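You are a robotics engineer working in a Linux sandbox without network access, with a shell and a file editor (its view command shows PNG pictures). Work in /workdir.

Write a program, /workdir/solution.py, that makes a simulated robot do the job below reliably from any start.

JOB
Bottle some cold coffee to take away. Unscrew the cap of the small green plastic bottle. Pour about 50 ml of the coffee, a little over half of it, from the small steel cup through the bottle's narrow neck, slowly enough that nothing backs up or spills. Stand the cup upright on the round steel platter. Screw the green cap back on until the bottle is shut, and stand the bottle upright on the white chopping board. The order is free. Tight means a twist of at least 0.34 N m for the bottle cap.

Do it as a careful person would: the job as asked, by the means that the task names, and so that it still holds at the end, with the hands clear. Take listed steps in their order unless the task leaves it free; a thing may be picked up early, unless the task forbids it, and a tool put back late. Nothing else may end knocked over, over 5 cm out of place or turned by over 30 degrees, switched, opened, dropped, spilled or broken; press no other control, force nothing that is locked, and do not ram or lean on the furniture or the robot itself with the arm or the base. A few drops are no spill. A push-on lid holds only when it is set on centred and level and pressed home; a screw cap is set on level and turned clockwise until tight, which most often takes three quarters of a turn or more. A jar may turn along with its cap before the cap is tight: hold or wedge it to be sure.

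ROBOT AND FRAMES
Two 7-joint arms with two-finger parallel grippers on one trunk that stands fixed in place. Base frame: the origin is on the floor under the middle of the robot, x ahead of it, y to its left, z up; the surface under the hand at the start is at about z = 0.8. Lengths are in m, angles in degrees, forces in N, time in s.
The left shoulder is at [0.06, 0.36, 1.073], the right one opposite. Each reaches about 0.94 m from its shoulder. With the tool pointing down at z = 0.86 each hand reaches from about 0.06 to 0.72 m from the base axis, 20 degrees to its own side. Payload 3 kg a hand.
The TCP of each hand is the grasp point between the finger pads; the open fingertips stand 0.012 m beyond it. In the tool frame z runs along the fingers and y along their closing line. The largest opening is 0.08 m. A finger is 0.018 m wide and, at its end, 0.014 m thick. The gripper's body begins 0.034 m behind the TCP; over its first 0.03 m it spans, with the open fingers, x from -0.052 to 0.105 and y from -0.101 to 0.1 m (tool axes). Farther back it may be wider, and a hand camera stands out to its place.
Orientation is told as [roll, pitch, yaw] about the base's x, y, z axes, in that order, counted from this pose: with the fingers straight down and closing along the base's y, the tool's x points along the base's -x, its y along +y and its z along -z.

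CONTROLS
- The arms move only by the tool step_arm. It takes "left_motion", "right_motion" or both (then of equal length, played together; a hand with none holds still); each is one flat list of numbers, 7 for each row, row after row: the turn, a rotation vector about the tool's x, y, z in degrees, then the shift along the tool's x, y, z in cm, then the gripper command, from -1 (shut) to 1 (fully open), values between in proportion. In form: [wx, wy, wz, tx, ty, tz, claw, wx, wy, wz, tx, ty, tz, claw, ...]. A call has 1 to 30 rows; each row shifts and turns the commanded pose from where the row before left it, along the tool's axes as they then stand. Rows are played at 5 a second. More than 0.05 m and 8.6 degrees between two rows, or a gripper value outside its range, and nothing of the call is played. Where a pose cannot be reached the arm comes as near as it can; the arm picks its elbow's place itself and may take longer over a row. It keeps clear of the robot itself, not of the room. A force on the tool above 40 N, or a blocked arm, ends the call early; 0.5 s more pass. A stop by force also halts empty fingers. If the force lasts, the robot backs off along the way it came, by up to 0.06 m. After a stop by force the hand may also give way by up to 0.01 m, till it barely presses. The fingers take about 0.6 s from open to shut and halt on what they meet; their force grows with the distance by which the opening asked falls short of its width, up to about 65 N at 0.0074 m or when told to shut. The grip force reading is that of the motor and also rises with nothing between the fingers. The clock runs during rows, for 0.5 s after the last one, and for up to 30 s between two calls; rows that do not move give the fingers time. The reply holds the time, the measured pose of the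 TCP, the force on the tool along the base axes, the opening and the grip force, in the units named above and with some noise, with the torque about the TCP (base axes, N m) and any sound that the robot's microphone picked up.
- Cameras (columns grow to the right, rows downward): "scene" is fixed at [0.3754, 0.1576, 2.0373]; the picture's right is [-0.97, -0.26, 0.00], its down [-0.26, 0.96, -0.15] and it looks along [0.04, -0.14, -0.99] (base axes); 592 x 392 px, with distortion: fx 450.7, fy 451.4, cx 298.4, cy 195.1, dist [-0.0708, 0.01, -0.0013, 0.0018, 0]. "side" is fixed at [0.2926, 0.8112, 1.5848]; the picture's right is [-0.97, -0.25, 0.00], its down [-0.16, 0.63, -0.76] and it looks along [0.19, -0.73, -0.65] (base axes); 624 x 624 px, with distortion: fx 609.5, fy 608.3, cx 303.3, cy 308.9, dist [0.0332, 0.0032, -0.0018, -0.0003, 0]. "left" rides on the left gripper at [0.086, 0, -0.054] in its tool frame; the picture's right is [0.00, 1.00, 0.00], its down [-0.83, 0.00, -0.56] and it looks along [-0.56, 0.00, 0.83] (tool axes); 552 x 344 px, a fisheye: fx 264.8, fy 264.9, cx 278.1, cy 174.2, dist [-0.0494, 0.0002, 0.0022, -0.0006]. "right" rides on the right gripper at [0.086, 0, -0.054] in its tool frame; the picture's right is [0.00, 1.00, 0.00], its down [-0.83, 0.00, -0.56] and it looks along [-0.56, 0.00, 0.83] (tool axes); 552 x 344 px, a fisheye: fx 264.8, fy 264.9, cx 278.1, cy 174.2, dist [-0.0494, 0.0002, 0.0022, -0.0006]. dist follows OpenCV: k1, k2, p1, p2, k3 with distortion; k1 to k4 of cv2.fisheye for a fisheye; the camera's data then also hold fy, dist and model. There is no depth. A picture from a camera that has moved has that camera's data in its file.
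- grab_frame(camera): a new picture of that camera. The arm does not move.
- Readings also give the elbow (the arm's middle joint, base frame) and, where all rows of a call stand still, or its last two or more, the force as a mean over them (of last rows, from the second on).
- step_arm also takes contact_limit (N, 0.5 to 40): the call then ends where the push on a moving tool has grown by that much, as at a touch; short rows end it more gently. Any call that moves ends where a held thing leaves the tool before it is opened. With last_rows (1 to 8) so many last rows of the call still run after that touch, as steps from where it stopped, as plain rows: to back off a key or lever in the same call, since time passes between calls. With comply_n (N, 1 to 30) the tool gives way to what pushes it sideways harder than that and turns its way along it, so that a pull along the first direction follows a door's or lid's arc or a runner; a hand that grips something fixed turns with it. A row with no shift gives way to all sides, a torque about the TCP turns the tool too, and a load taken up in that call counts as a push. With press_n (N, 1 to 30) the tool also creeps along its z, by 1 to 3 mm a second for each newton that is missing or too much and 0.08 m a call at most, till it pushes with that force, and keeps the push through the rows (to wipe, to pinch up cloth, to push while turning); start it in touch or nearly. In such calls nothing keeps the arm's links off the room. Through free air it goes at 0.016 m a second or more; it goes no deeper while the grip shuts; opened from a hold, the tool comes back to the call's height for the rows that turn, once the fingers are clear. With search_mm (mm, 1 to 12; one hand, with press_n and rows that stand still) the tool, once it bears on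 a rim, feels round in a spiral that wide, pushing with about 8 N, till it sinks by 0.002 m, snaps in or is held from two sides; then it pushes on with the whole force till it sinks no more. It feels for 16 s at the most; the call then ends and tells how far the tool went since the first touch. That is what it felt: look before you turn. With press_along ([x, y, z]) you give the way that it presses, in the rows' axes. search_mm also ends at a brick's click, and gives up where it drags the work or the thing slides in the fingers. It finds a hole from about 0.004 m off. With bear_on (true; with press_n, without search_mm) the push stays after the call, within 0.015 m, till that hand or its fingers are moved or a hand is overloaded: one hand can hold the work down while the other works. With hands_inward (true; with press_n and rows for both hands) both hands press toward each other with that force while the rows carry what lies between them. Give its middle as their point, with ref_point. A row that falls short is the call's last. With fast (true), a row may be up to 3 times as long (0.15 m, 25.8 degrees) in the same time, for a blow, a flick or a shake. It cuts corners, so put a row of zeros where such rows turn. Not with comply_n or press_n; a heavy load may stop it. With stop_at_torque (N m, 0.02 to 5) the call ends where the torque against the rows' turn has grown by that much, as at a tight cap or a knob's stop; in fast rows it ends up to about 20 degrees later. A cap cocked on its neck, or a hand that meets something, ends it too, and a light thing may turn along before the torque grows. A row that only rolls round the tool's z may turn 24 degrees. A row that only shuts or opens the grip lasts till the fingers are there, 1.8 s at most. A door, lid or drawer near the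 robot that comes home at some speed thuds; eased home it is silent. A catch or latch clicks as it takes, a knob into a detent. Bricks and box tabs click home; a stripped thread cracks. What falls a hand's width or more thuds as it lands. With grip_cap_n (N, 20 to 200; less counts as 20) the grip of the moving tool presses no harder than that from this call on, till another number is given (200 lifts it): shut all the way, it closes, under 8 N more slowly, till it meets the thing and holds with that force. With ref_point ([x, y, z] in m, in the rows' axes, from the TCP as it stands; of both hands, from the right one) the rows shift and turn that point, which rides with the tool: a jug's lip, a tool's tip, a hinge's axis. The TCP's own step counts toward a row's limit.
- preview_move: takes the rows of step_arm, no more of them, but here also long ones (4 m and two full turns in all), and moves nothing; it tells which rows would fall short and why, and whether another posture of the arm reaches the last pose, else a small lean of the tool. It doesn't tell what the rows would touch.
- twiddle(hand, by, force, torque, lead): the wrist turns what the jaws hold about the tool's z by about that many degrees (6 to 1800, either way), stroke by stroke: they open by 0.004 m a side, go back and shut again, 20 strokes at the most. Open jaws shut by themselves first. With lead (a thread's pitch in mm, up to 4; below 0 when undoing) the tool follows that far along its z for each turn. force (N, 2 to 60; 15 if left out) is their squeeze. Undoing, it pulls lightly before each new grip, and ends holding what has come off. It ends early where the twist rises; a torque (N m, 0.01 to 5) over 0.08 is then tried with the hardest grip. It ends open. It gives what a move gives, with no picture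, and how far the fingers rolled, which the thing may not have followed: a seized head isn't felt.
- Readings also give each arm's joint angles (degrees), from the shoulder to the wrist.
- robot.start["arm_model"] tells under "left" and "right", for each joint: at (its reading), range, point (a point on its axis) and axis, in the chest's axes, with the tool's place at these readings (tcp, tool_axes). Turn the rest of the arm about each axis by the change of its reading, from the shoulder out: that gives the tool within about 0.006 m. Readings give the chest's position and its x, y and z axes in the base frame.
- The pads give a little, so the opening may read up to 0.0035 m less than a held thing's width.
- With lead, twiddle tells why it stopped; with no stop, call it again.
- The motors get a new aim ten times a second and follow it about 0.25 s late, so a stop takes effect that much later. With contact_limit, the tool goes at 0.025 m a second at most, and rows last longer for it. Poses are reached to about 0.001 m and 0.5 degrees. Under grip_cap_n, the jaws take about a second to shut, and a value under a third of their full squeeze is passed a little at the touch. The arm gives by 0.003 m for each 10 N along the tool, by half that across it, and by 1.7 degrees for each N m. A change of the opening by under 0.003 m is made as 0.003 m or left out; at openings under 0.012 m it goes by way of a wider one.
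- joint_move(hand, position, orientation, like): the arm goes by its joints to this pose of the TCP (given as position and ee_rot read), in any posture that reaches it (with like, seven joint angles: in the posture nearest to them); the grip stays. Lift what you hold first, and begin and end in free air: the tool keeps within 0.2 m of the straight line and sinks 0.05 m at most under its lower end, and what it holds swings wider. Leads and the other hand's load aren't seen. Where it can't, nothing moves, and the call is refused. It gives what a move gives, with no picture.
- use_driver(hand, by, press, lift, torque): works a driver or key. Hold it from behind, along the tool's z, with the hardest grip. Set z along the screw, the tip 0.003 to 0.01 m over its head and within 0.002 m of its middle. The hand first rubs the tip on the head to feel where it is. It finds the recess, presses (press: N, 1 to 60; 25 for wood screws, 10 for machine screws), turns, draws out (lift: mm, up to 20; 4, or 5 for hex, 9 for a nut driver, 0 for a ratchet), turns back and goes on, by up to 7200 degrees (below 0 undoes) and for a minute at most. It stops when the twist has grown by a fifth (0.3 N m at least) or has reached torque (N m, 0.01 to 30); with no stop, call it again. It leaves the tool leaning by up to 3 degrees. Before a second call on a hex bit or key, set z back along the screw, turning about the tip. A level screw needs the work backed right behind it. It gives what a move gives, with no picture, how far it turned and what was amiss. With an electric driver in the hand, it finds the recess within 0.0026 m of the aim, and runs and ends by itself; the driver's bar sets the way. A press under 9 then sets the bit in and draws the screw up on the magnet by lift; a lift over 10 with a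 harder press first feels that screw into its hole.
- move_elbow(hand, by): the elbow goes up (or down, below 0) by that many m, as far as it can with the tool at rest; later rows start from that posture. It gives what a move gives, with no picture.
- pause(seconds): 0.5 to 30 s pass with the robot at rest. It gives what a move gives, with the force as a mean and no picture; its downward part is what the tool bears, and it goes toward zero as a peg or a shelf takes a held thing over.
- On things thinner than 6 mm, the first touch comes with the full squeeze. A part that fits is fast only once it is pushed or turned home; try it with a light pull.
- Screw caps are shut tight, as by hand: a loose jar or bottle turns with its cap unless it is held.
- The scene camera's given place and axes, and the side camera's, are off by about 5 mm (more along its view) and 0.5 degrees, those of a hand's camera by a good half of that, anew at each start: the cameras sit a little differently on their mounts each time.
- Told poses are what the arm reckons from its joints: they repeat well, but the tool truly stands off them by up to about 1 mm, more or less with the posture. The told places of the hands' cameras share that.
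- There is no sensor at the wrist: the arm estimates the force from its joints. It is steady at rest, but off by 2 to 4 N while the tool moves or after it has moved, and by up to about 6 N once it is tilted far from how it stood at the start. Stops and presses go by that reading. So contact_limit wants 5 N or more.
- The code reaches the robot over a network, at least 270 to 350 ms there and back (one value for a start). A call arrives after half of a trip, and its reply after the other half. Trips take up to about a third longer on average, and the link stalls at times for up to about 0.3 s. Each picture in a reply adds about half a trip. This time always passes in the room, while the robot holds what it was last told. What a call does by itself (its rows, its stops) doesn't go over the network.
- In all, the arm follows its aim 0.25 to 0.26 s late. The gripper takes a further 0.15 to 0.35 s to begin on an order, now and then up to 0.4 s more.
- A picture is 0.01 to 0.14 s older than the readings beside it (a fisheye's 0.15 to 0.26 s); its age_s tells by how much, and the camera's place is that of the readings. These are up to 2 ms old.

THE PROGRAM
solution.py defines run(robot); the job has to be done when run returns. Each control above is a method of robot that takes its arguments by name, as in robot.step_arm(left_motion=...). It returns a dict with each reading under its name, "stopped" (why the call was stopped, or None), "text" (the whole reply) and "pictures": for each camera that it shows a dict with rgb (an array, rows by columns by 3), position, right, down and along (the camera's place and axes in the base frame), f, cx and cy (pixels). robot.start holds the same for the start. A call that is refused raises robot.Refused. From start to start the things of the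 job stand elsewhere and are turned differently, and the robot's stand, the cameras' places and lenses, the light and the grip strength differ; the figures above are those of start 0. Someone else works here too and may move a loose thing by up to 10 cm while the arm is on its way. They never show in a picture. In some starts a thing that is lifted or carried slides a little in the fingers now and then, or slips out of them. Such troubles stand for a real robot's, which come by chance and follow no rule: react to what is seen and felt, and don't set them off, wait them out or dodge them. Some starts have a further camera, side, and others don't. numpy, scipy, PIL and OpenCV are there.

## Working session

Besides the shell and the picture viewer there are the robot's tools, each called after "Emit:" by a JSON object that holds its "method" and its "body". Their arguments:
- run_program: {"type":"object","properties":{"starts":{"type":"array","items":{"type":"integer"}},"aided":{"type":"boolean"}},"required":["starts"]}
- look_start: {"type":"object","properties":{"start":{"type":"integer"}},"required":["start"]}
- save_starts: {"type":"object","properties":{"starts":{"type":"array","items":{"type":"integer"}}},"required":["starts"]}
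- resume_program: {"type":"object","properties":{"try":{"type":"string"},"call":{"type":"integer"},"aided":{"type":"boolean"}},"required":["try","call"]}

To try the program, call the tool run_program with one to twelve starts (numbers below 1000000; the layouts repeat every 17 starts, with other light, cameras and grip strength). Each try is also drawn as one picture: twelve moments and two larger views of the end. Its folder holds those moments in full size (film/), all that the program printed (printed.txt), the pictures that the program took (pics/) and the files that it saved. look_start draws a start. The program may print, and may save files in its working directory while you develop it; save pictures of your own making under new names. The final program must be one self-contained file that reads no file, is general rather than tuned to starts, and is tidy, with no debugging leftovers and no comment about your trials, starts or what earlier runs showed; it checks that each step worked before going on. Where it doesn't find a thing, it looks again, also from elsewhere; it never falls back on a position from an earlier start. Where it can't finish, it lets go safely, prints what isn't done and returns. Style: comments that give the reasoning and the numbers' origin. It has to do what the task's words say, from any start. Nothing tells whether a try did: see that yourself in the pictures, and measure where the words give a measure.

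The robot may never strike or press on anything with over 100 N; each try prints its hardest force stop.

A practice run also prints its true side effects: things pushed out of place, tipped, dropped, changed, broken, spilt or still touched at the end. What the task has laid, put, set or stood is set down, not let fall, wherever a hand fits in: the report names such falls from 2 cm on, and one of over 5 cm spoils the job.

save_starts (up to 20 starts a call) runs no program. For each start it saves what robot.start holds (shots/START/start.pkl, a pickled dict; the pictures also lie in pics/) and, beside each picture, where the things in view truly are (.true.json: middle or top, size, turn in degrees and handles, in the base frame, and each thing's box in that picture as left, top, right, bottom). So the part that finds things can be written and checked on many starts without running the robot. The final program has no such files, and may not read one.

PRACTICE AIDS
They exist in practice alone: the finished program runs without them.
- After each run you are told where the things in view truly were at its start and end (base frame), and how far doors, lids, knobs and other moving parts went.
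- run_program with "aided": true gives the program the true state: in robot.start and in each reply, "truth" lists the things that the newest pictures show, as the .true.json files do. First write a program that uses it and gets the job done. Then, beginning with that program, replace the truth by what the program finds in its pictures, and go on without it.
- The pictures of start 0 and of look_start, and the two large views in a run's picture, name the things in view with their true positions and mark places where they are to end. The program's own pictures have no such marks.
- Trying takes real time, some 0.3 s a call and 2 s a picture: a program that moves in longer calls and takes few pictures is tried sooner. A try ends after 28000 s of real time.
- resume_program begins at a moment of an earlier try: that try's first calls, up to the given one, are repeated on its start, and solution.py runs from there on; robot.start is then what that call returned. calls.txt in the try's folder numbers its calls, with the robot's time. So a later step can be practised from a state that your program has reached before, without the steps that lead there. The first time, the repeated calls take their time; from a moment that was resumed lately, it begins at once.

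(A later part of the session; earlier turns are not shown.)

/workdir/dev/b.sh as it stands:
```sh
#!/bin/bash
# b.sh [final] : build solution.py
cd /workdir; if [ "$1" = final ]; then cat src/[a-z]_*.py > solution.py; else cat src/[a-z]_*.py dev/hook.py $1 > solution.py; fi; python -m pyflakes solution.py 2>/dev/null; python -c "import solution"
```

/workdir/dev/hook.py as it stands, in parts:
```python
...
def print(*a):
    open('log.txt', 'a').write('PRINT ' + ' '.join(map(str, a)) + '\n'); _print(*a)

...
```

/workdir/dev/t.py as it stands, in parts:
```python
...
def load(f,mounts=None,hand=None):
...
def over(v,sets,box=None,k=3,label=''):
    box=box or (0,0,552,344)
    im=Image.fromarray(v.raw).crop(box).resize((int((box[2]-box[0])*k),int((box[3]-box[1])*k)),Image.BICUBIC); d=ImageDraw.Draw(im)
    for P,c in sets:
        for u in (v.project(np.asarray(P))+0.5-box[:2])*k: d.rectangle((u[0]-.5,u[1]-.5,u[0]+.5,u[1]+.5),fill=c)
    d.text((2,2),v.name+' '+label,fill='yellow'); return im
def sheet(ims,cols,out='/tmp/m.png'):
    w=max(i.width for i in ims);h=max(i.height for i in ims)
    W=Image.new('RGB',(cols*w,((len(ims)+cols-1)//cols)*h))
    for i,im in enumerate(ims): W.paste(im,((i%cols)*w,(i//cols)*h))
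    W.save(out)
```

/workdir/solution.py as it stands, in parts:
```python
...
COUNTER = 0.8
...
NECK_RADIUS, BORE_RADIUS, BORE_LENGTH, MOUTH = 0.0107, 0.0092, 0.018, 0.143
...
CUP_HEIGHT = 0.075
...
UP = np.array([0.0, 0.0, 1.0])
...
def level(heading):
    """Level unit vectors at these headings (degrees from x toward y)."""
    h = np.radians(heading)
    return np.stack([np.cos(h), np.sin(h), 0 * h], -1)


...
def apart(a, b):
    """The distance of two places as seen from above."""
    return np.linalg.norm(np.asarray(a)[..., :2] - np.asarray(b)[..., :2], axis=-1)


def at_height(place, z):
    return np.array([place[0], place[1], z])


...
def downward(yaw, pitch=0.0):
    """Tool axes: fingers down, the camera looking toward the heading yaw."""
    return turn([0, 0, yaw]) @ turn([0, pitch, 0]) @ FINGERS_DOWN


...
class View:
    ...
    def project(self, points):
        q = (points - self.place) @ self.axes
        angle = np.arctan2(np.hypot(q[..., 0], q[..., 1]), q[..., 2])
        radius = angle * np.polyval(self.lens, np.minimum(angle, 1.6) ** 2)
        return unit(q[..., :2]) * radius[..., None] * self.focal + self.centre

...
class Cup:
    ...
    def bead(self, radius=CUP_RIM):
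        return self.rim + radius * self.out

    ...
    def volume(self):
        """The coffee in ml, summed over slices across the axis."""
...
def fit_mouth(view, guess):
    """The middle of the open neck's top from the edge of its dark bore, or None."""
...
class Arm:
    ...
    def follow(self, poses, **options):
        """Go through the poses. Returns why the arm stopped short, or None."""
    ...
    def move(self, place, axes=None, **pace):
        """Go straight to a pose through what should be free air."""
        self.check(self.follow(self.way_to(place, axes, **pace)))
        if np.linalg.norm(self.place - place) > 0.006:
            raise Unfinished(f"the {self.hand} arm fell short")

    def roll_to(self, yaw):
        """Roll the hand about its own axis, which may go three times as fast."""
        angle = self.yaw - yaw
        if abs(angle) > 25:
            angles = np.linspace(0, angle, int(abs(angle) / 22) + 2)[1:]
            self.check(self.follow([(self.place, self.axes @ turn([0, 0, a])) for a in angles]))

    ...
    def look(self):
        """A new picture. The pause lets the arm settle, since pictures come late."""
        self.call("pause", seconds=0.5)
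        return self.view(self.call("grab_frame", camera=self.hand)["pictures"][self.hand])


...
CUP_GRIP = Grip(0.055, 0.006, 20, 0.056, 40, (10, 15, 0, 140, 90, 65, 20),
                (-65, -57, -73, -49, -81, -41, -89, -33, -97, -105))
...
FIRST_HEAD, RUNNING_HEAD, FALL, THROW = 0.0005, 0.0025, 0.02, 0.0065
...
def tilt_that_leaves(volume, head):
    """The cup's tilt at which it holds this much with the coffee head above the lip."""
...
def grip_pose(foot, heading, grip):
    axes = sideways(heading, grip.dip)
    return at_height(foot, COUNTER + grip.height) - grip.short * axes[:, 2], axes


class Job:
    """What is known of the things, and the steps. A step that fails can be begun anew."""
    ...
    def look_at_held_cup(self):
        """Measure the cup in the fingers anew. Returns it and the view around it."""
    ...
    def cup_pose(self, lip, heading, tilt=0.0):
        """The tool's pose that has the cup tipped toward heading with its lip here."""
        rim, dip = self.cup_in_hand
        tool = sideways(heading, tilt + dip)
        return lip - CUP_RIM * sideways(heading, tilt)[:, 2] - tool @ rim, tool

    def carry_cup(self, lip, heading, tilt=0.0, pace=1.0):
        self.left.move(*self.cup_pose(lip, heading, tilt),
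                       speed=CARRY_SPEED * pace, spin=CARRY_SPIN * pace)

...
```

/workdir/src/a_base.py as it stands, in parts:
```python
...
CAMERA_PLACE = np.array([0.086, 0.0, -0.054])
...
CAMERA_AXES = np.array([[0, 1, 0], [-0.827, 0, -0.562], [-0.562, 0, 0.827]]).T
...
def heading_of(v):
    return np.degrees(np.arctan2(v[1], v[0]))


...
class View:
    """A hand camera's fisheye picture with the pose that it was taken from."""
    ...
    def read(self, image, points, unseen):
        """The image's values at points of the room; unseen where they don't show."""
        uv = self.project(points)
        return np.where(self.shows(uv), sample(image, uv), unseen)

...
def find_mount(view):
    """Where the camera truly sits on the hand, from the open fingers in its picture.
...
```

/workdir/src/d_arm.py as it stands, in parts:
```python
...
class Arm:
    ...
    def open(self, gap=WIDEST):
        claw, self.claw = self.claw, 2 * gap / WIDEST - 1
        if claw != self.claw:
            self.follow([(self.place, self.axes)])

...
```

```bash
cd /workdir && cat dev/e5.py dev/e6.py | cut -c1-200 | head -120; cat dev/p.sh; ls runs | tail -45 | tr '\n' ' '; cat dev/x_land.py | head -50; sed -n 105,200p src/b_cup.py
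```

```text
def run(robot):
    b = Bot(robot); L, R = b.L, b.R
    M = {'left': np.array([0.0864, 0.0001, -0.0581]), 'right': np.array([0.0865, 0.0034, -0.0537])}
    B = np.array([0.5228, -0.0148, 0.943]); h = -100; d = level(h); A = sideways(0, 15).T
    lip = np.array([0.0271, 0, -0.0026]) + A @ [CUP_RIM, 0, 0]
    def see(tag):
        v = View(b.look('left', tag), L.p, L.R, 0.055, M['left'])
        c, x, s = fit_cup(v, lambda x: (v.from_tool(x[:3]), v.tool_axes @ A @ turn([x[3], x[4], 0])), [0.027, 0, -0.0025, 0, 0], [.003, .0005, .003, .2, .2])
        print(tag, round(c.tilt, 1), round(c.volume(), 1), ((c.bead()[0] - B) * 1000).round(1))
    def pose(t, a, c):
        Rt = side(h, 15 + t); w = np.radians(t + 2.3)
        hh = (c + (NECK_RADIUS - a) * np.cos(w)) / np.sin(w)
        return B - a * d + [0, 0, hh] - Rt @ lip, Rt
    P = np.array([0.49, 0.11, 0.95])
    def free(t): return P - side(h, 15 + t) @ lip, side(h, 15 + t)
    L.go(*free(40), turn=4)
    R.go(R.p + [-0.1, -0.05, 0.05], step=0.03)
    R.go(B + [-0.10, -0.06, 0.05], top(25, -45), step=0.03)
    p, Rt = pose(40, 0, 0.02); L.go(p - 0.03 * d, Rt, step=0.012)
    L.go(*pose(45, 0, 0.004), step=0.006); see('start')

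def run(robot):
    b = Bot(robot); L, R = b.L, b.R
    M = {'left': np.array([0.0864, 0.0001, -0.0581]), 'right': np.array([0.0865, 0.0034, -0.0537])}
    B = np.array([0.5228, -0.0148, 0.943]); h = -100; d = level(h); A = sideways(0, 15).T
    lip = np.array([0.0271, 0, -0.0026]) + A @ [CUP_RIM, 0, 0]
    def see(tag):
        v = View(b.look('left', tag), L.p, L.R, 0.055, M['left'])
        c, x, s = fit_cup(v, lambda x: (v.from_tool(x[:3]), v.tool_axes @ A @ turn([x[3], x[4], 0])), [0.027, 0, -0.0025, 0, 0], [.003, .0005, .003, .2, .2])
        print(tag, round(c.tilt, 1), round(c.volume(), 1), ((c.bead()[0] - B) * 1000).round(1))
    def pose(t, a, hh):
        Rt = side(h, 15 + t)
        return B - a * 1e-3 * d + [0, 0, hh * 1e-3] - Rt @ lip, Rt
    hh, amax, ts, onset = PARAMS
    L.go(*pose(ts[0], 2, hh), step=0.003, turn=1.5); b.call('pause', seconds=0.5)
    P = [pose(t, np.interp(t, [onset + 1, onset + 5], [2, amax]), hh) for t in ts[1:]]
    P += [pose(ts[-1] - dt, a, hh) for dt, a in ((5, amax - 2), (12, 1.5), (19, 0.5), (24, 0), (27, 0))]
    L.play(L.path_rows(P)); b.look('right', 'r0')
    see('back')
    L.go(B - 0.06 * d + [0, 0, 0.04] - side(h, 15) @ lip, side(h, 15), step=0.012, turn=6); see('end'); b.look('right', 'rend')
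#!/bin/bash
cd /workdir; (cat dev/lib0.py src/a_base.py src/b_cup.py; echo "PARAMS=$1"; cat dev/e6.py) > solution.py
042_start60 042_start61 042_start63 042_start64 042_start65 042_start67 042_start68 042_start69 043_start63 043_start67 043_start70 043_start71 043_start72 043_start73 044_start67 045_start67 046_start74 046_start75 046_start76 046_start77 046_start78 046_start79 046_start80 046_start81 046_start82 046_start83 046_start84 046_start85 047_start200 047_start201 047_start202 047_start203 047_start204 047_start205 047_start206 047_start207 047_start208 047_start209 048_start210 048_start211 048_start212 048_start213 048_start214 048_start215 048_start216 
def run(robot):
    job = Job(robot); job.left.claw = job.right.claw = -1; job.capped = False; job.posture = CUP_GRIP.posture
    job.left.mount = MOUNT
    job.platter = np.array([.466, .565, .804]); job.bottle = np.array([.583, -.044, .8]); job.cup = np.array([.546, .22, .8])
    job.cup_in_hand = (np.array([.0388, 0, -.003]), 14.8) if robot.start['t'] < 230 else (np.array([.05, 0, -.002]), 9)
    print(job.attempt('stand', job.stand_cup))
MOUNT = np.array([0.08448738922362606, 0.0015375058787775574, -0.05248355910367901])
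    def cup_of(x):
        *place, dip, surface, lean = x
        axes = view.tool_axes @ sideways(0, dip).T @ turn([lean, 0, 0])
        return Cup(view.from_tool(place), axes, surface)

    def bead_sides(cup, half):
        """The bead is lighter than the inside; the background may be lighter or darker."""
        along, darker = np.cross(cup.axis, cup.out), falling(view.light, half)
        return [(CUP_BORE, along, -cup.out, darker),
                (CUP_RADIUS, along, cup.out, lambda uv, n: abs(darker(uv, n)))]

    def rim_edges(x, reach):
        for radius, along, out, response in bead_sides(cup_of(x), 0.8):
            yield view, lambda y, radius=radius: cup_of(y).bead(radius), snap(
                view, cup_of(x).bead(radius), along, out, response, reach, 0.03)

    def all_edges(x, reach):
        yield from rim_edges(x, min(reach, 3))
        yield shore_edge(view, cup_of, x, reach)

    def best_slide(step):
        cup, contrast = cup_of(np.r_[rim, dip, 0, 0]), 0
        slides = step * np.mgrid[-10:11, 0:1, -10:11].reshape(3, -1).T
        for radius, along, out, response in bead_sides(cup, 2.0):
            uv = view.project(cup.bead(radius) + (slides @ view.tool_axes.T)[:, None])
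            n = view.normals(cup.bead(radius), along, out)[1]
            contrast += np.minimum(response(uv, n), 0.2).mean(1)
        return slides[contrast.argmax()]

    # The wider searches run only if the cup isn't plainly where it was.
    fits, spread = [], [0.003, 0.001, 0.003]
    for step, swing in ((0, 0), (0.001, 6), (0.0005, 2), (0.002, 18)):
        # The rim alone tells the dip badly; where the coffee shows under it tells it well.
        x, _ = fit_edges(rim_edges, np.r_[rim + best_slide(step), dip, 0, 0],
                         spread + [0.1, 0.003, 0.1], (3, 2.5))
        x = max((np.r_[x[:3], dip + by, surface, 0] for by in range(-swing, swing + 1, 2)
                 for surface in np.arange(-0.068, -0.004, 0.0015)),
                key=lambda y: shore_contrast(view, cup_of(y)))
        fits.append(fit_edges(all_edges, x, spread + [3, 0.003, 1], (6, 3, 2, 2)))
        x, (inner, outer, shore) = max(fits, key=lambda fit: sum(fit[1]))
        in_place = not step and np.linalg.norm(x[:3] - rim) < 0.0005
        rim, dip = x[:3], x[3]
        if inner + outer > (1.1 if in_place else 1.6) and shore > 0.8:
            break
    return (cup_of(x), (rim, dip)) if inner + outer > 0.8 and shore > 0.5 else None
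```

```bash
cd /workdir && for s in 203 207; do echo == $s; sed -n 52,92p runs/047_start$s/calls.txt | tr '\n' ';'; ls runs/047_start$s/pics | grep left.png | tr '\n' ' '; done; ls runs/046_start74 | tr '\n' ' '; cat dev/t.py
```

```text
== 203
52 95.4 s step_arm;53 96.7 s pause;54 97.0 s grab_frame;55 99.4 s step_arm;56 100.7 s pause;57 101.1 s grab_frame;58 103.4 s step_arm;59 105.5 s step_arm;60 106.8 s pause;61 107.2 s grab_frame;62 110.3 s step_arm;63 112.5 s step_arm;64 113.8 s pause;65 114.2 s grab_frame;66 117.0 s step_arm;67 118.4 s pause;68 118.7 s grab_frame;69 120.9 s step_arm;70 122.3 s pause;71 122.6 s grab_frame;72 125.3 s step_arm;73 126.6 s pause;74 126.9 s grab_frame;75 134.2 s step_arm;76 137.4 s step_arm;77 138.7 s pause;78 139.1 s grab_frame;79 146.3 s step_arm;80 147.7 s step_arm;81 149.1 s pause;82 149.4 s grab_frame;83 152.0 s step_arm;84 153.3 s pause;85 153.7 s grab_frame;86 156.5 s step_arm;87 157.8 s pause;88 158.1 s grab_frame;89 162.0 s step_arm;90 163.3 s pause;91 163.6 s grab_frame;92 165.5 s step_arm;000_left.png 006_left.png 012_left.png 019_left.png 023_left.png 026_left.png 067_left.png 070_left.png 074_left.png 079_left.png 084_left.png 087_left.png 091_left.png 095_left.png 100_left.png 105_left.png 108_left.png 112_left.png 115_left.png 119_left.png 136_left.png 139_left.png 142_left.png == 207
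52 94.0 s step_arm;53 95.4 s pause;54 95.7 s grab_frame;55 98.1 s step_arm;56 99.4 s pause;57 99.7 s grab_frame;58 102.2 s step_arm;59 104.2 s step_arm;60 105.5 s pause;61 105.8 s grab_frame;62 109.1 s step_arm;63 112.2 s step_arm;64 113.5 s pause;65 113.8 s grab_frame;66 116.8 s step_arm;67 118.1 s pause;68 118.4 s grab_frame;69 120.9 s step_arm;70 122.2 s pause;71 122.5 s grab_frame;72 125.2 s step_arm;73 126.5 s pause;74 126.8 s grab_frame;75 134.0 s step_arm;76 137.4 s step_arm;77 138.7 s pause;78 139.1 s grab_frame;79 146.0 s step_arm;80 147.3 s pause;81 147.7 s grab_frame;82 150.3 s step_arm;83 151.6 s pause;84 151.9 s grab_frame;85 154.7 s step_arm;86 156.0 s pause;87 156.4 s grab_frame;88 160.2 s step_arm;89 161.6 s pause;90 161.9 s grab_frame;91 163.8 s step_arm;92 165.1 s pause;000_left.png 006_left.png 012_left.png 019_left.png 023_left.png 026_left.png 066_left.png 070_left.png 073_left.png 078_left.png 083_left.png 087_left.png 090_left.png 094_left.png 099_left.png 103_left.png 106_left.png 110_left.png 113_left.png 117_left.png 134_left.png 137_left.png 140_left.png calls.txt film film.png log.txt pics printed.txt solution.py v003r.pkl v005l.pkl v008r.pkl v010l.pkl v015l.pkl v018l.pkl v021l.pkl v034r.pkl v038r.pkl v057l.pkl v060l.pkl v063l.pkl v067l.pkl v071l.pkl v074l.pkl v077l.pkl v080l.pkl v084l.pkl v087l.pkl v090l.pkl v093l.pkl v096l.pkl v099l.pkl v104r.pkl v107r.pkl v115l.pkl v118l.pkl v121l.pkl v127r.pkl v131r.pkl v133r.pkl v164r.pkl import sys,glob,os,pickle,time
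sys.path.insert(0,'/workdir')
exec(''.join(open(f).read() for f in sorted(glob.glob('/workdir/src/[a-z]_*.py'))))
from PIL import Image,ImageDraw
np.set_printoptions(precision=4,suppress=True,linewidth=200)
def load(f,mounts=None,hand=None):
    d=pickle.load(open(f,'rb'))
    if 'pictures' in d: pic=d['pictures'][hand]; last=d
    else:
        pic,last=d['pic'],d['last']
        hand=min(('left','right'),key=lambda h:abs(np.linalg.norm(np.array(last[h+'_position'])-pic['position'])-0.1015))
    m=d.get('mount') if mounts is None else mounts[hand]
    v=View(pic,np.array(last[hand+'_position']),Rotation.from_euler('xyz',last[hand+'_ee_rot'],degrees=True).as_matrix()@FINGERS_DOWN,last[hand+'_finger_gap'],CAMERA_PLACE if m is None else m)
    v.hand=hand; v.truth=d.get('truth'); v.name=os.path.basename(f)[:-4]; v.raw=pic['rgb']; v.last=last
    return v
def over(v,sets,box=None,k=3,label=''):
    box=box or (0,0,552,344)
    im=Image.fromarray(v.raw).crop(box).resize((int((box[2]-box[0])*k),int((box[3]-box[1])*k)),Image.BICUBIC); d=ImageDraw.Draw(im)
    for P,c in sets:
        for u in (v.project(np.asarray(P))+0.5-box[:2])*k: d.rectangle((u[0]-.5,u[1]-.5,u[0]+.5,u[1]+.5),fill=c)
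    d.text((2,2),v.name+' '+label,fill='yellow'); return im
def sheet(ims,cols,out='/tmp/m.png'):
    w=max(i.width for i in ims);h=max(i.height for i in ims)
    W=Image.new('RGB',(cols*w,((len(ims)+cols-1)//cols)*h))
    for i,im in enumerate(ims): W.paste(im,((i%cols)*w,(i//cols)*h))
    W.save(out)
```

```bash
cd /workdir && cat > dev/mnt.py <<'E'
exec(open('dev/t.py').read())
import json
def pview(f,gap=0.08,mount=CAMERA_PLACE):
    j=json.load(open(f[:-4]+'.json')); j['rgb']=np.array(Image.open(f).convert('RGB'))
    A=np.array([j['right'],j['down'],j['along']]).T@CAMERA_AXES.T
    u,_,vt=np.linalg.svd(A); A=u@vt
    v=View(j,np.array(j['position'])-A@CAMERA_PLACE,A,gap,mount); v.raw=j['rgb']; v.name=os.path.basename(f); return v
if __name__=='__main__':
  for r in sys.argv[1:]:
    print(r,[np.mean([find_mount(pview(f)) for f in sorted(glob.glob(f'runs/{r}/pics/*_{h}.png'))[1:3]],0).round(5).tolist() for h in ('left','right')])
E
python dev/mnt.py 047_start203 047_start204 047_start207 047_start209 048_start215
python - <<'E'
import sys; sys.argv=['x']
exec(open('dev/mnt.py').read())
ims=[]
for s,ns in ((203,(84,87,91,95)),(207,(83,87,90,94)),(204,(83,87,91,94))):
    for n in ns:
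        v=pview(f'runs/047_start{s}/pics/{n:03d}_left.png',0.055)
        print(s,n,v.tool_place,heading_of(v.tool_axes[:,2]+v.tool_axes[:,0]).round(1),np.degrees(np.arcsin(-v.tool_axes[2,2])).round(1))
        ims.append(over(v,[],(156,20,396,260),2,str(s)))
sheet(ims,4)
E
```

```text
047_start203 [[0.08246, -0.00018, -0.05152], [0.08148, 0.00183, -0.05155]]
047_start204 [[0.08493, -0.00074, -0.05057], [0.08279, -0.00124, -0.05038]]
047_start207 [[0.08761, 0.00058, -0.05266], [0.08484, -0.0027, -0.0542]]
047_start209 [[0.08381, 0.00043, -0.05518], [0.08989, 0.00051, -0.0549]]
048_start215 [[0.08552, 0.00156, -0.05366], [0.08507, 0.00234, -0.05736]]
203 84 [0.6331 0.1694 1.0233] -103.3 20.9
203 87 [0.601  0.0374 0.9802] -102.9 43.5
203 91 [0.5957 0.0123 0.9731] -102.8 56.3
203 95 [ 0.5908 -0.005   0.9721] -103.1 63.0
207 83 [0.5869 0.0588 1.0241] -131.8 20.3
207 87 [ 0.4934 -0.0394  0.9795] -132.5 43.8
207 90 [ 0.4758 -0.0584  0.9726] -131.8 57.4
207 94 [ 0.463  -0.0721  0.9717] -131.9 63.9
204 83 [0.6063 0.1918 1.0245] -112.1 20.7
204 87 [0.5535 0.0624 0.9787] -111.9 40.1
204 91 [0.5438 0.0423 0.9687] -112.2 56.1
204 94 [0.5372 0.0252 0.9682] -112.1 63.3
```

View /tmp/m.png

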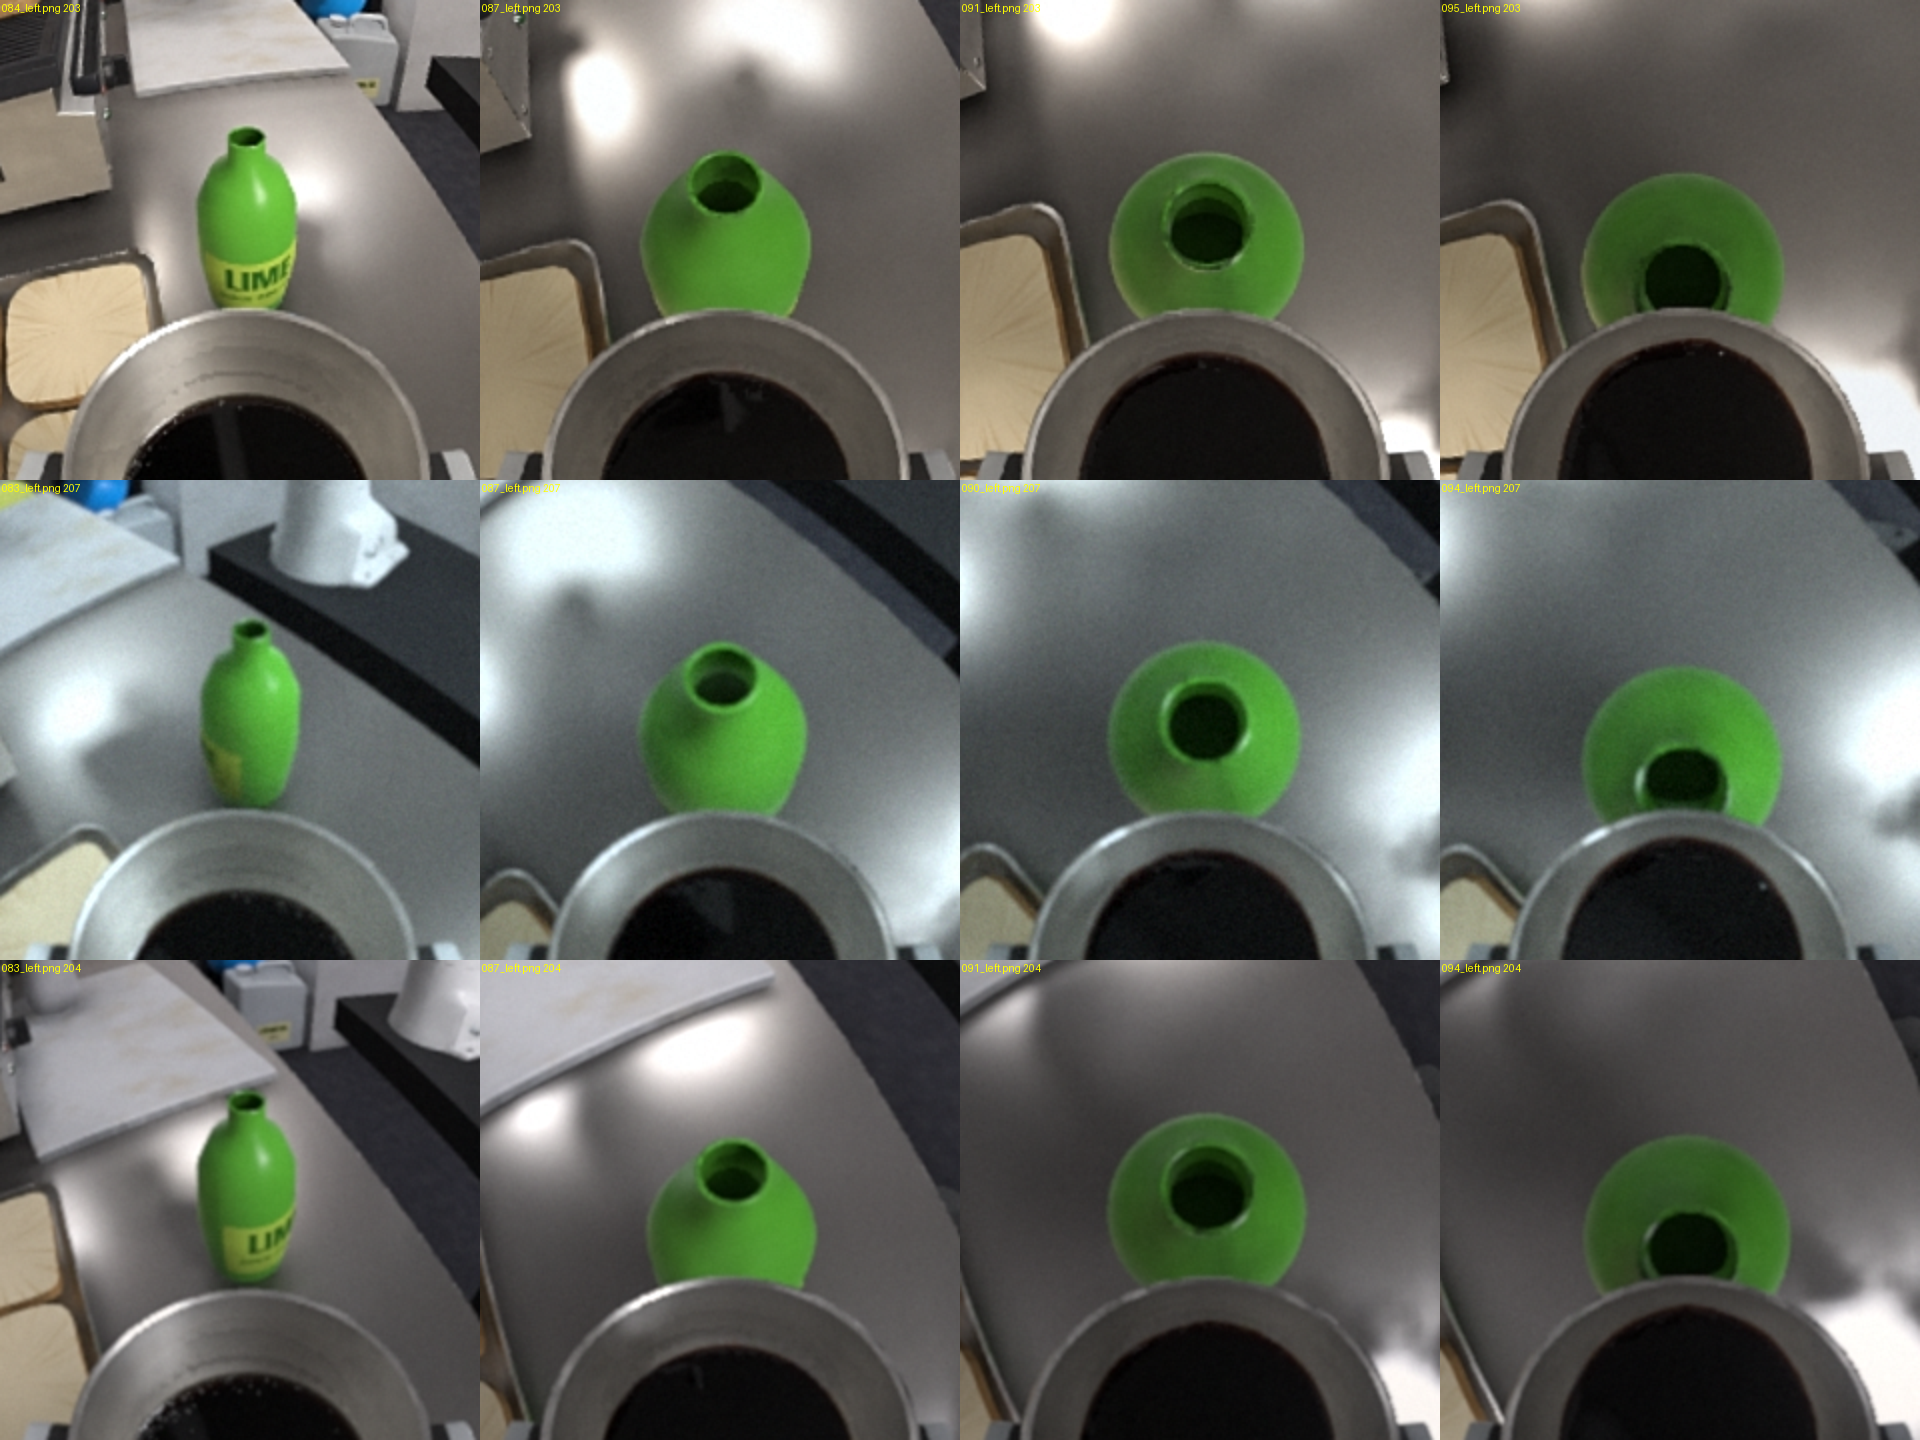

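```bash
cd /workdir && cat > dev/x_pour.py <<'E'

CASES = {203: ([0.5908, -0.005], [0.08246, -0.00018, -0.05152], [0.08148, 0.00183, -0.05155]),
         204: ([0.5372, 0.0252], [0.08493, -0.00074, -0.05057], [0.08279, -0.00124, -0.05038]),
         207: ([0.463, -0.0721], [0.08761, 0.00058, -0.05266], [0.08484, -0.0027, -0.0542])}
def run(robot):
    job = Job(robot); L, R = job.arms; L.claw = R.claw = -1; job.capped = False; job.posture = CUP_GRIP.posture
    c = min(CASES.values(), key=lambda c: apart(c[0], L.place)); L.mount, R.mount = np.array(c[1]), np.array(c[2])
    place, axes = grip_pose(np.zeros(3), 0, CUP_GRIP)
    job.cup_in_hand = (at_height([0, 0], COUNTER + CUP_HEIGHT) - place) @ axes, CUP_GRIP.dip
    cup, view = job.look_at_held_cup(); heading = heading_of(L.axes[:, 2] + L.axes[:, 0])
    lip = cup.bead()[cup.bead()[:, 2].argmin()]
    mouth = fit_mouth(view, at_height(lip + 0.002 * level(heading), COUNTER + MOUTH))
    v0 = cup.volume(); rest = v0 - 52
    first = tilt_that_leaves(v0, FIRST_HEAD); last = tilt_that_leaves(rest, RUNNING_HEAD)
    def pose(tilt, throw, fall=20):
        return job.cup_pose(mouth - throw * 1e-3 * level(heading) + fall * 1e-3 * UP, heading, tilt)
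    rows = plan(first, last)
    L.move(*pose(*rows[0]), speed=0.03, spin=6)
    s = L.follow([pose(*r) for r in rows[1:]])
    L.look()
    job.carry_cup(mouth - 0.06 * level(heading) + 0.05 * UP, heading)
    v1 = job.look_at_held_cup()[0].volume()
    job.carry_cup(mouth - 0.33 * level(heading) + 0.05 * UP, heading, pace=1.5)
    R.roll_to(-20)
    R.move(at_height(R.place, 1.03))
    R.move(at_height(mouth - 0.075 * level(heading) + 0.03 * level(heading + 90), 1.0), downward(heading + 90))
    v = R.look()
    g = np.mgrid[0.06:-0.12:360j, 0.07:-0.07:280j]
    P = at_height(mouth, COUNTER) + g[0][..., None] * level(heading) + g[1][..., None] * level(heading + 90)
    uv = np.float32(v.project(P)); im = cv2.remap(v.rgb, uv[..., 0], uv[..., 1], cv2.INTER_LINEAR)
    brown = (im[..., 0] - im[..., 2] > 0.3 * im[..., 0] + 3) & (im[..., 0] > 1.12 * im[..., 1]) & (im[..., 0] < 150) & (abs(g[1]) < 0.055)
    area = brown.sum() * 0.0025
    im = np.ascontiguousarray(im.astype(np.uint8)); cv2.putText(im, f'{TAG} {area:.1f}', (2, 12), 0, 0.4, (255, 255, 0))
    cv2.imwrite('puddle.png', im[..., ::-1])
    print(TAG, f'rows {len(rows) - 1} first {first:.1f} last {last:.1f} v0 {v0:.1f} out {v0 - v1:.1f} puddle {area:.1f} cm2', s or '')
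E
cat > dev/pp.sh <<'E'
#!/bin/bash
# pp.sh 'a0=..,...' : pour experiment
cd /workdir; dev/b.sh dev/x_pour.py; cat dev/plan.py >> solution.py; echo "TAG='$1'; plan=lambda f,l: plan0(f,l,$1)" >> solution.py; python -c "
import solution as s, numpy as np; r=s.plan(49,68); print(len(r)-1)"
E
chmod +x dev/pp.sh
cat > dev/plan.py <<'E'
def plan0(first, last, a0=2, a=6.5, e=0, fall=20, step=1.0, ramp=(1, 5)):
    tilts = np.r_[first - 6, first - 5, first - 3.5, np.linspace(first - 2, last, np.clip(int((last - first + 2) / step) + 1, 2, 23))]
    rows = [(t, np.interp(t, [first + ramp[0], first + ramp[1]], [a0, a]), fall) for t in tilts]
    return rows + [(last - by, e + share * (a - e), fall) for by, share in ((5, 0.7), (12, 0.25), (19, 0.1), (24, 0), (27, 0))]
E
dev/pp.sh 'a0=2'
```

```text
29
```

Emit:
{"method": "resume_program", "body": {"try": "047_start203", "call": 72}}

```text
start 203: the program ran to its end; ended at 154 s after 15 calls; force stops 0; side effects: lime bottle/cap is still touched; pick cup is still touched; picture: runs/049_start203/film.png
truly, at the start (base frame, m): lime juice bottle middle [0.583, -0.044, 0.871], turned -176.0 degrees; steel cup middle [0.55, 0.215, 0.838], turned 45.0 degrees; platter top [0.465, 0.565, 0.804], turned 88.0 degrees; white chopping board top [0.513, -0.5, 0.814], turned -180.0 degrees; slice of bread middle [0.767, -0.336, 1.004]; slice of bread middle [0.769, -0.336, 0.991]; left press lid middle [0.867, -0.283, 1.051], turned to 17.5 degrees (shut 0.0, open 42.0); slice of bread middle [0.769, -0.337, 0.979]; slice of bread middle [0.769, -0.336, 0.966]; bottle cap middle [0.583, -0.044, 0.938], turned -176.0 degrees; left press dial middle [0.661, -0.3, 0.864], turned to 0.0 degrees (shut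 0.0, open 240.0); drip tray middle [0.678, -0.404, 0.915], turned -180.0 degrees; right press lid middle [0.87, -0.527, 1.058], turned to 20.5 degrees (shut 0.0, open 42.0); slice of bread middle [0.711, -0.028, 0.81]; lid middle [1.0, 0.35, 1.067], turned -85.0 degrees; slice of bread middle [0.826, -0.028, 0.81]
truly, at the end (base frame, m): lime juice bottle middle [0.583, -0.044, 0.871], turned -176.0 degrees; steel cup middle [0.662, 0.305, 0.955], turned 24.0 degrees; platter top [0.465, 0.565, 0.804], turned 88.0 degrees; white chopping board top [0.513, -0.5, 0.814], turned -180.0 degrees; bottle cap middle [0.629, 0.023, 0.996], turned -12.0 degrees; slice of cheese middle [0.75, 0.275, 0.811]; slice of cheese middle [0.75, 0.275, 0.808]; side plate middle [0.75, 0.275, 0.81], turned 180.0 degrees; slice of tomato middle [0.695, 0.44, 0.808], turned -180.0 degrees; slice of bread middle [0.711, -0.028, 0.81]; slice of bread middle [0.711, 0.087, 0.81]; slice of cucumber middle [0.765, 0.43, 0.807], turned -180.0 degrees; bread tray middle [0.77, 0.03, 0.807], turned -180.0 degrees; slice of tomato middle [0.695, 0.51, 0.808], turned -140.0 degrees; slice of cucumber middle [0.77, 0.485, 0.807], turned -130.0 degrees; slice of cucumber middle [0.83, 0.435, 0.807], turned -30.0 degrees
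truly, parts that move: left press lid turns from 0 (shut) to 42 (open) degrees: 17.5 at the start, 17.5 to 17.5 on the way, 17.5 at the end; left press dial turns from 0 (shut) to 240 (open) degrees: 0 at the start, 0 to 0 on the way, 0 at the end; right press lid turns from 0 (shut) to 42 (open) degrees: 20.5 at the start, 20.5 to 20.5 on the way, 20.5 at the end; right press dial turns from 0 (shut) to 240 (open) degrees: 0 at the start, 0 to 0 on the way, 0 at the end; right counter drawer slides from 0 (shut) to 380 (open) mm: 0 at the start, 0 to 0 on the way, 0 at the end
a0=2 rows 30 first 49.6 last 71.6 v0 84.4 out 51.0 puddle 2.8 cm2
```

```bash
cd /workdir && cat > dev/pv3.py <<'E'
import sys,glob
from PIL import Image
r=glob.glob(f'/workdir/runs/{sys.argv[1]}_*')[0]
fs=sorted(glob.glob(r+'/pics/*.png'))[-3:]
W=Image.new('RGB',(552*3+280,360))
for i,f in enumerate(fs): W.paste(Image.open(f),(552*i,0))
W.paste(Image.open(r+'/puddle.png'),(552*3,0)); W.save('/tmp/m.png')
E
python dev/pv3.py 049
```

```text
(no output)
```

View /tmp/m.png

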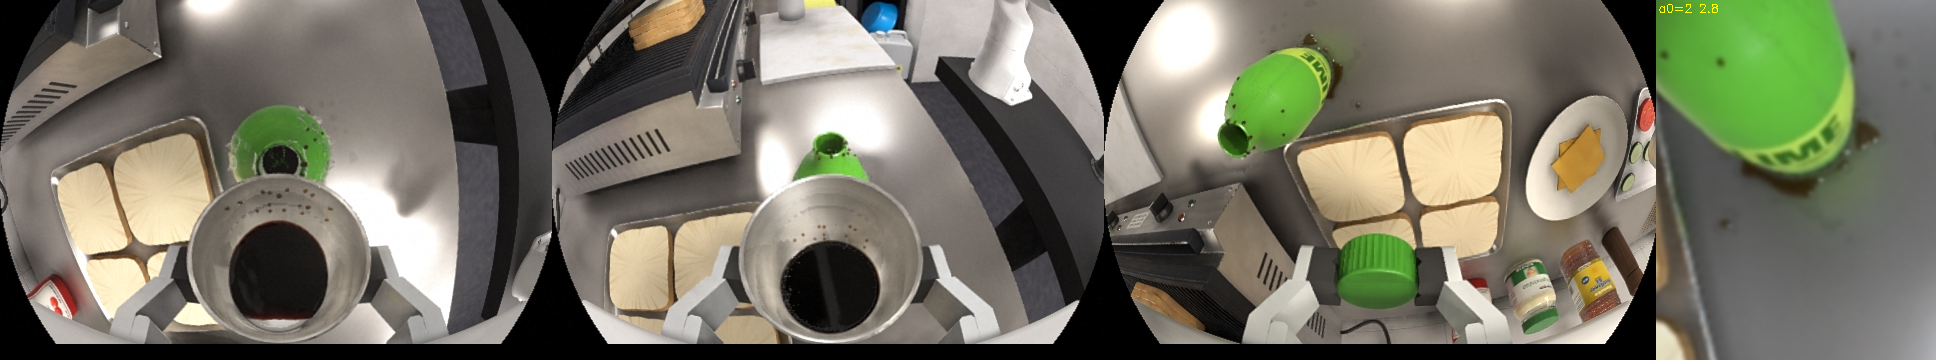

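```bash
cd /workdir && sed -i 's/mouth - 0.075 \* level(heading) + 0.03 \* level(heading + 90), 1.0)/mouth - 0.11 * level(heading) + 0.086 * level(heading + 90), 0.98)/' dev/x_pour.py && sed -i 's/mouth - 0.33 \* level/mouth - 0.36 * level/; s/^    R.move(at_height(mouth - 0.11/    R.move(at_height(mouth - 0.12 * level(heading) + 0.06 * level(heading + 90), 1.03), downward(heading + 90))\n&/' dev/x_pour.py && dev/pp.sh 'a0=-2,e=-3,a=5'
```

```text
29
```

Emit:
{"method": "resume_program", "body": {"try": "047_start203", "call": 72}}

```text
start 203: the program ran to its end; ended at 157 s after 16 calls; force stops 0; side effects: lime bottle/cap is still touched; pick cup is still touched; picture: runs/050_start203/film.png
truly, at the start (base frame, m): lime juice bottle middle [0.583, -0.044, 0.871], turned -176.0 degrees; steel cup middle [0.55, 0.215, 0.838], turned 45.0 degrees; platter top [0.465, 0.565, 0.804], turned 88.0 degrees; white chopping board top [0.513, -0.5, 0.814], turned -180.0 degrees; slice of bread middle [0.767, -0.336, 1.004]; slice of bread middle [0.769, -0.336, 0.991]; left press lid middle [0.867, -0.283, 1.051], turned to 17.5 degrees (shut 0.0, open 42.0); slice of bread middle [0.769, -0.337, 0.979]; slice of bread middle [0.769, -0.336, 0.966]; bottle cap middle [0.583, -0.044, 0.938], turned -176.0 degrees; left press dial middle [0.661, -0.3, 0.864], turned to 0.0 degrees (shut 0.0, open 240.0); drip tray middle [0.678, -0.404, 0.915], turned -180.0 degrees; right press lid middle [0.87, -0.527, 1.058], turned to 20.5 degrees (shut 0.0, open 42.0); slice of bread middle [0.711, -0.028, 0.81]; lid middle [1.0, 0.35, 1.067], turned -85.0 degrees; slice of bread middle [0.826, -0.028, 0.81]
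truly, at the end (base frame, m): lime juice bottle middle [0.583, -0.044, 0.871], turned -176.0 degrees; steel cup middle [0.671, 0.334, 0.956], turned 24.0 degrees; platter top [0.465, 0.565, 0.804], turned 88.0 degrees; white chopping board top [0.513, -0.5, 0.814], turned -180.0 degrees; bottle cap middle [0.692, 0.044, 0.976], turned -12.0 degrees; slice of bread middle [0.711, 0.087, 0.81]; slice of bread middle [0.711, -0.028, 0.81]; slice of cheese middle [0.75, 0.275, 0.811]; bread tray middle [0.77, 0.03, 0.807], turned -180.0 degrees; slice of cheese middle [0.75, 0.275, 0.808]; slice of tomato middle [0.695, 0.44, 0.808], turned -180.0 degrees; side plate middle [0.75, 0.275, 0.81], turned 180.0 degrees; slice of cucumber middle [0.765, 0.43, 0.807], turned -180.0 degrees; slice of bread middle [0.827, 0.088, 0.81]; slice of bread middle [0.826, -0.028, 0.81]; slice of cucumber middle [0.77, 0.485, 0.807], turned -130.0 degrees
truly, parts that move: left press lid turns from 0 (shut) to 42 (open) degrees: 17.5 at the start, 17.5 to 17.5 on the way, 17.5 at the end; left press dial turns from 0 (shut) to 240 (open) degrees: 0 at the start, 0 to 0 on the way, 0 at the end; right press lid turns from 0 (shut) to 42 (open) degrees: 20.5 at the start, 20.5 to 20.5 on the way, 20.5 at the end
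a0=-2,e=-3,a=5 rows 30 first 49.6 last 71.6 v0 84.4 out 50.1 puddle 0.4 cm2
```

```bash
cd /workdir && python dev/pv3.py 050
```

```text
(no output)
```

View /tmp/m.png

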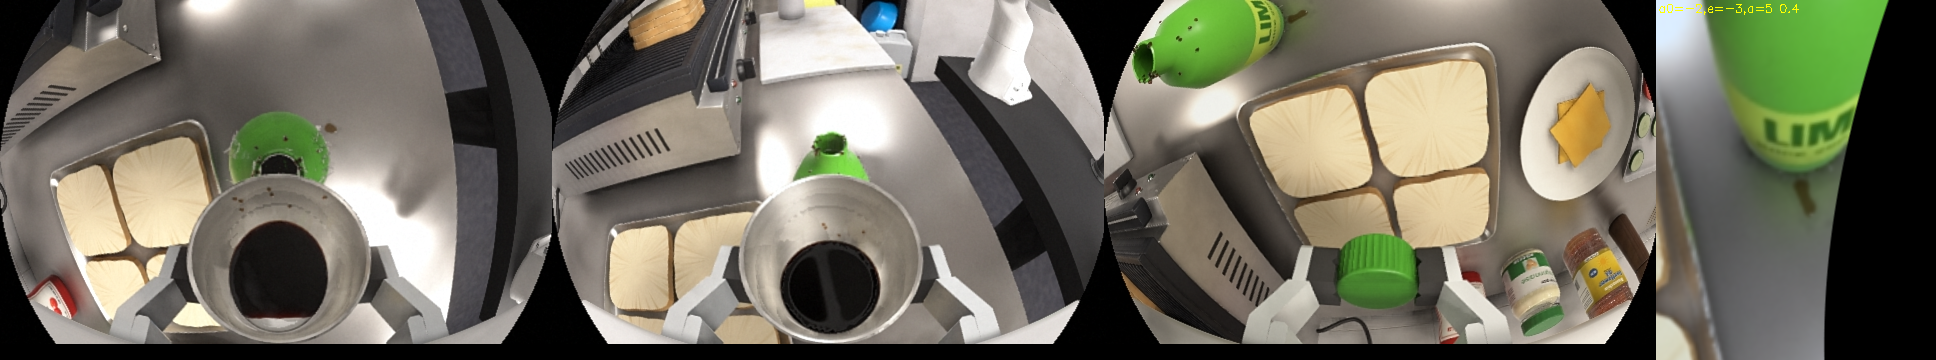

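```bash
cd /workdir && python - <<'E'
s=open('dev/x_pour.py').read()
a=s.index("    R.move(at_height(mouth - 0.12"); b=s.index("    brown =")
s=s[:a]+'''    g = np.mgrid[0.08:-0.10:360j, 0.07:-0.07:280j]
    P = at_height(mouth, COUNTER) + g[0][..., None] * level(heading) + g[1][..., None] * level(heading + 90)
    ims = []; A = downward(heading + 90, 15)
    for side in (0.09, -0.09):
        R.move(at_height(mouth + side * level(heading), 1.09) - 0.02 * level(heading + 90) - A @ CAMERA_PLACE, A)
        v = R.look()
        uv = np.float32(v.project(P)); ims.append(cv2.remap(v.rgb, uv[..., 0], uv[..., 1], cv2.INTER_LINEAR))
    im = np.where(g[0][..., None] > 0, *ims)
'''+s[b:]
s=s.replace("    L.look()\n","")
open('dev/x_pour.py','w').write(s)
E
cat > dev/pv4.py <<'E'
import sys,glob
from PIL import Image
fs=[f for f in sorted(glob.glob('/workdir/runs/*/puddle.png')) if int(f.split('/')[-2][:3])>=int(sys.argv[1])]
W=Image.new('RGB',(280*min(6,len(fs)),360*((len(fs)+5)//6)))
for i,f in enumerate(fs): W.paste(Image.open(f),(280*(i%6),360*(i//6)))
W.save('/tmp/m.png')
E
dev/pp.sh 'a0=-2,e=-3,a=3.5'
```

```text
29
```

Emit:
{"method": "resume_program", "body": {"try": "047_start203", "call": 72}}

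```text
start 203: the program ran to its end; ended at 156 s after 16 calls; force stops 0; side effects: lime bottle/cap is still touched; pick cup is still touched; picture: runs/051_start203/film.png
truly, at the start (base frame, m): lime juice bottle middle [0.583, -0.044, 0.871], turned -176.0 degrees; steel cup middle [0.55, 0.215, 0.838], turned 45.0 degrees; platter top [0.465, 0.565, 0.804], turned 88.0 degrees; white chopping board top [0.513, -0.5, 0.814], turned -180.0 degrees; slice of bread middle [0.767, -0.336, 1.004]; slice of bread middle [0.769, -0.336, 0.991]; left press lid middle [0.867, -0.283, 1.051], turned to 17.5 degrees (shut 0.0, open 42.0); slice of bread middle [0.769, -0.337, 0.979]; slice of bread middle [0.769, -0.336, 0.966]; bottle cap middle [0.583, -0.044, 0.938], turned -176.0 degrees; left press dial middle [0.661, -0.3, 0.864], turned to 0.0 degrees (shut 0.0, open 240.0); drip tray middle [0.678, -0.404, 0.915], turned -180.0 degrees; right press lid middle [0.87, -0.527, 1.058], turned to 20.5 degrees (shut 0.0, open 42.0); slice of bread middle [0.711, -0.028, 0.81]; lid middle [1.0, 0.35, 1.067], turned -85.0 degrees; slice of bread middle [0.826, -0.028, 0.81]
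truly, at the end (base frame, m): lime juice bottle middle [0.583, -0.044, 0.871], turned -176.0 degrees; steel cup middle [0.67, 0.334, 0.954], turned 24.0 degrees; platter top [0.465, 0.565, 0.804], turned 88.0 degrees; white chopping board top [0.513, -0.5, 0.814], turned -180.0 degrees; bottle cap middle [0.649, 0.033, 1.011], turned -12.0 degrees; slice of cheese middle [0.75, 0.275, 0.811]; slice of tomato middle [0.695, 0.44, 0.808], turned -180.0 degrees; slice of cheese middle [0.75, 0.275, 0.808]; side plate middle [0.75, 0.275, 0.81], turned 180.0 degrees; slice of cucumber middle [0.765, 0.43, 0.807], turned -180.0 degrees; slice of bread middle [0.711, 0.087, 0.81]; slice of bread middle [0.711, -0.028, 0.81]; slice of tomato middle [0.695, 0.51, 0.808], turned -140.0 degrees; slice of cucumber middle [0.77, 0.485, 0.807], turned -130.0 degrees; bread tray middle [0.77, 0.03, 0.807], turned -180.0 degrees; slice of cucumber middle [0.83, 0.435, 0.807], turned -30.0 degrees
truly, parts that move: left press lid turns from 0 (shut) to 42 (open) degrees: 17.5 at the start, 17.5 to 17.5 on the way, 17.5 at the end; left press dial turns from 0 (shut) to 240 (open) degrees: 0 at the start, 0 to 0 on the way, 0 at the end; right press lid turns from 0 (shut) to 42 (open) degrees: 20.5 at the start, 20.5 to 20.5 on the way, 20.5 at the end
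a0=-2,e=-3,a=3.5 rows 30 first 49.6 last 71.6 v0 84.4 out 50.7 puddle 1.6 cm2
```

```bash
cd /workdir && dev/pp.sh 'a0=-2,e=-3,a=6.5'
```

```text
29
```

Emit:
{"method": "resume_program", "body": {"try": "047_start203", "call": 72}}

```text
start 203: the program ran to its end; ended at 156 s after 16 calls; force stops 0; side effects: lime bottle/cap is still touched; pick cup is still touched; picture: runs/052_start203/film.png
truly, at the start (base frame, m): lime juice bottle middle [0.583, -0.044, 0.871], turned -176.0 degrees; steel cup middle [0.55, 0.215, 0.838], turned 45.0 degrees; platter top [0.465, 0.565, 0.804], turned 88.0 degrees; white chopping board top [0.513, -0.5, 0.814], turned -180.0 degrees; slice of bread middle [0.767, -0.336, 1.004]; slice of bread middle [0.769, -0.336, 0.991]; left press lid middle [0.867, -0.283, 1.051], turned to 17.5 degrees (shut 0.0, open 42.0); slice of bread middle [0.769, -0.337, 0.979]; slice of bread middle [0.769, -0.336, 0.966]; bottle cap middle [0.583, -0.044, 0.938], turned -176.0 degrees; left press dial middle [0.661, -0.3, 0.864], turned to 0.0 degrees (shut 0.0, open 240.0); drip tray middle [0.678, -0.404, 0.915], turned -180.0 degrees; right press lid middle [0.87, -0.527, 1.058], turned to 20.5 degrees (shut 0.0, open 42.0); slice of bread middle [0.711, -0.028, 0.81]; lid middle [1.0, 0.35, 1.067], turned -85.0 degrees; slice of bread middle [0.826, -0.028, 0.81]
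truly, at the end (base frame, m): lime juice bottle middle [0.583, -0.044, 0.871], turned -176.0 degrees; steel cup middle [0.67, 0.334, 0.955], turned 24.0 degrees; platter top [0.465, 0.565, 0.804], turned 88.0 degrees; white chopping board top [0.513, -0.5, 0.814], turned -180.0 degrees; bottle cap middle [0.651, 0.033, 1.011], turned -12.0 degrees; slice of cheese middle [0.75, 0.275, 0.811]; slice of tomato middle [0.695, 0.44, 0.808], turned -180.0 degrees; slice of cheese middle [0.75, 0.275, 0.808]; side plate middle [0.75, 0.275, 0.81], turned 180.0 degrees; slice of cucumber middle [0.765, 0.43, 0.807], turned -180.0 degrees; slice of bread middle [0.711, 0.087, 0.81]; slice of bread middle [0.711, -0.028, 0.81]; slice of tomato middle [0.695, 0.51, 0.808], turned -140.0 degrees; slice of cucumber middle [0.77, 0.485, 0.807], turned -130.0 degrees; bread tray middle [0.77, 0.03, 0.807], turned -180.0 degrees; slice of cucumber middle [0.83, 0.435, 0.807], turned -30.0 degrees
truly, parts that move: left press lid turns from 0 (shut) to 42 (open) degrees: 17.5 at the start, 17.5 to 17.5 on the way, 17.5 at the end; left press dial turns from 0 (shut) to 240 (open) degrees: 0 at the start, 0 to 0 on the way, 0 at the end; right press lid turns from 0 (shut) to 42 (open) degrees: 20.5 at the start, 20.5 to 20.5 on the way, 20.5 at the end
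a0=-2,e=-3,a=6.5 rows 30 first 49.6 last 71.6 v0 84.4 out 50.6 puddle 5.3 cm2
```

```bash
cd /workdir && dev/pp.sh 'a0=-4.5,e=-5,a=5'
```

```text
29
```

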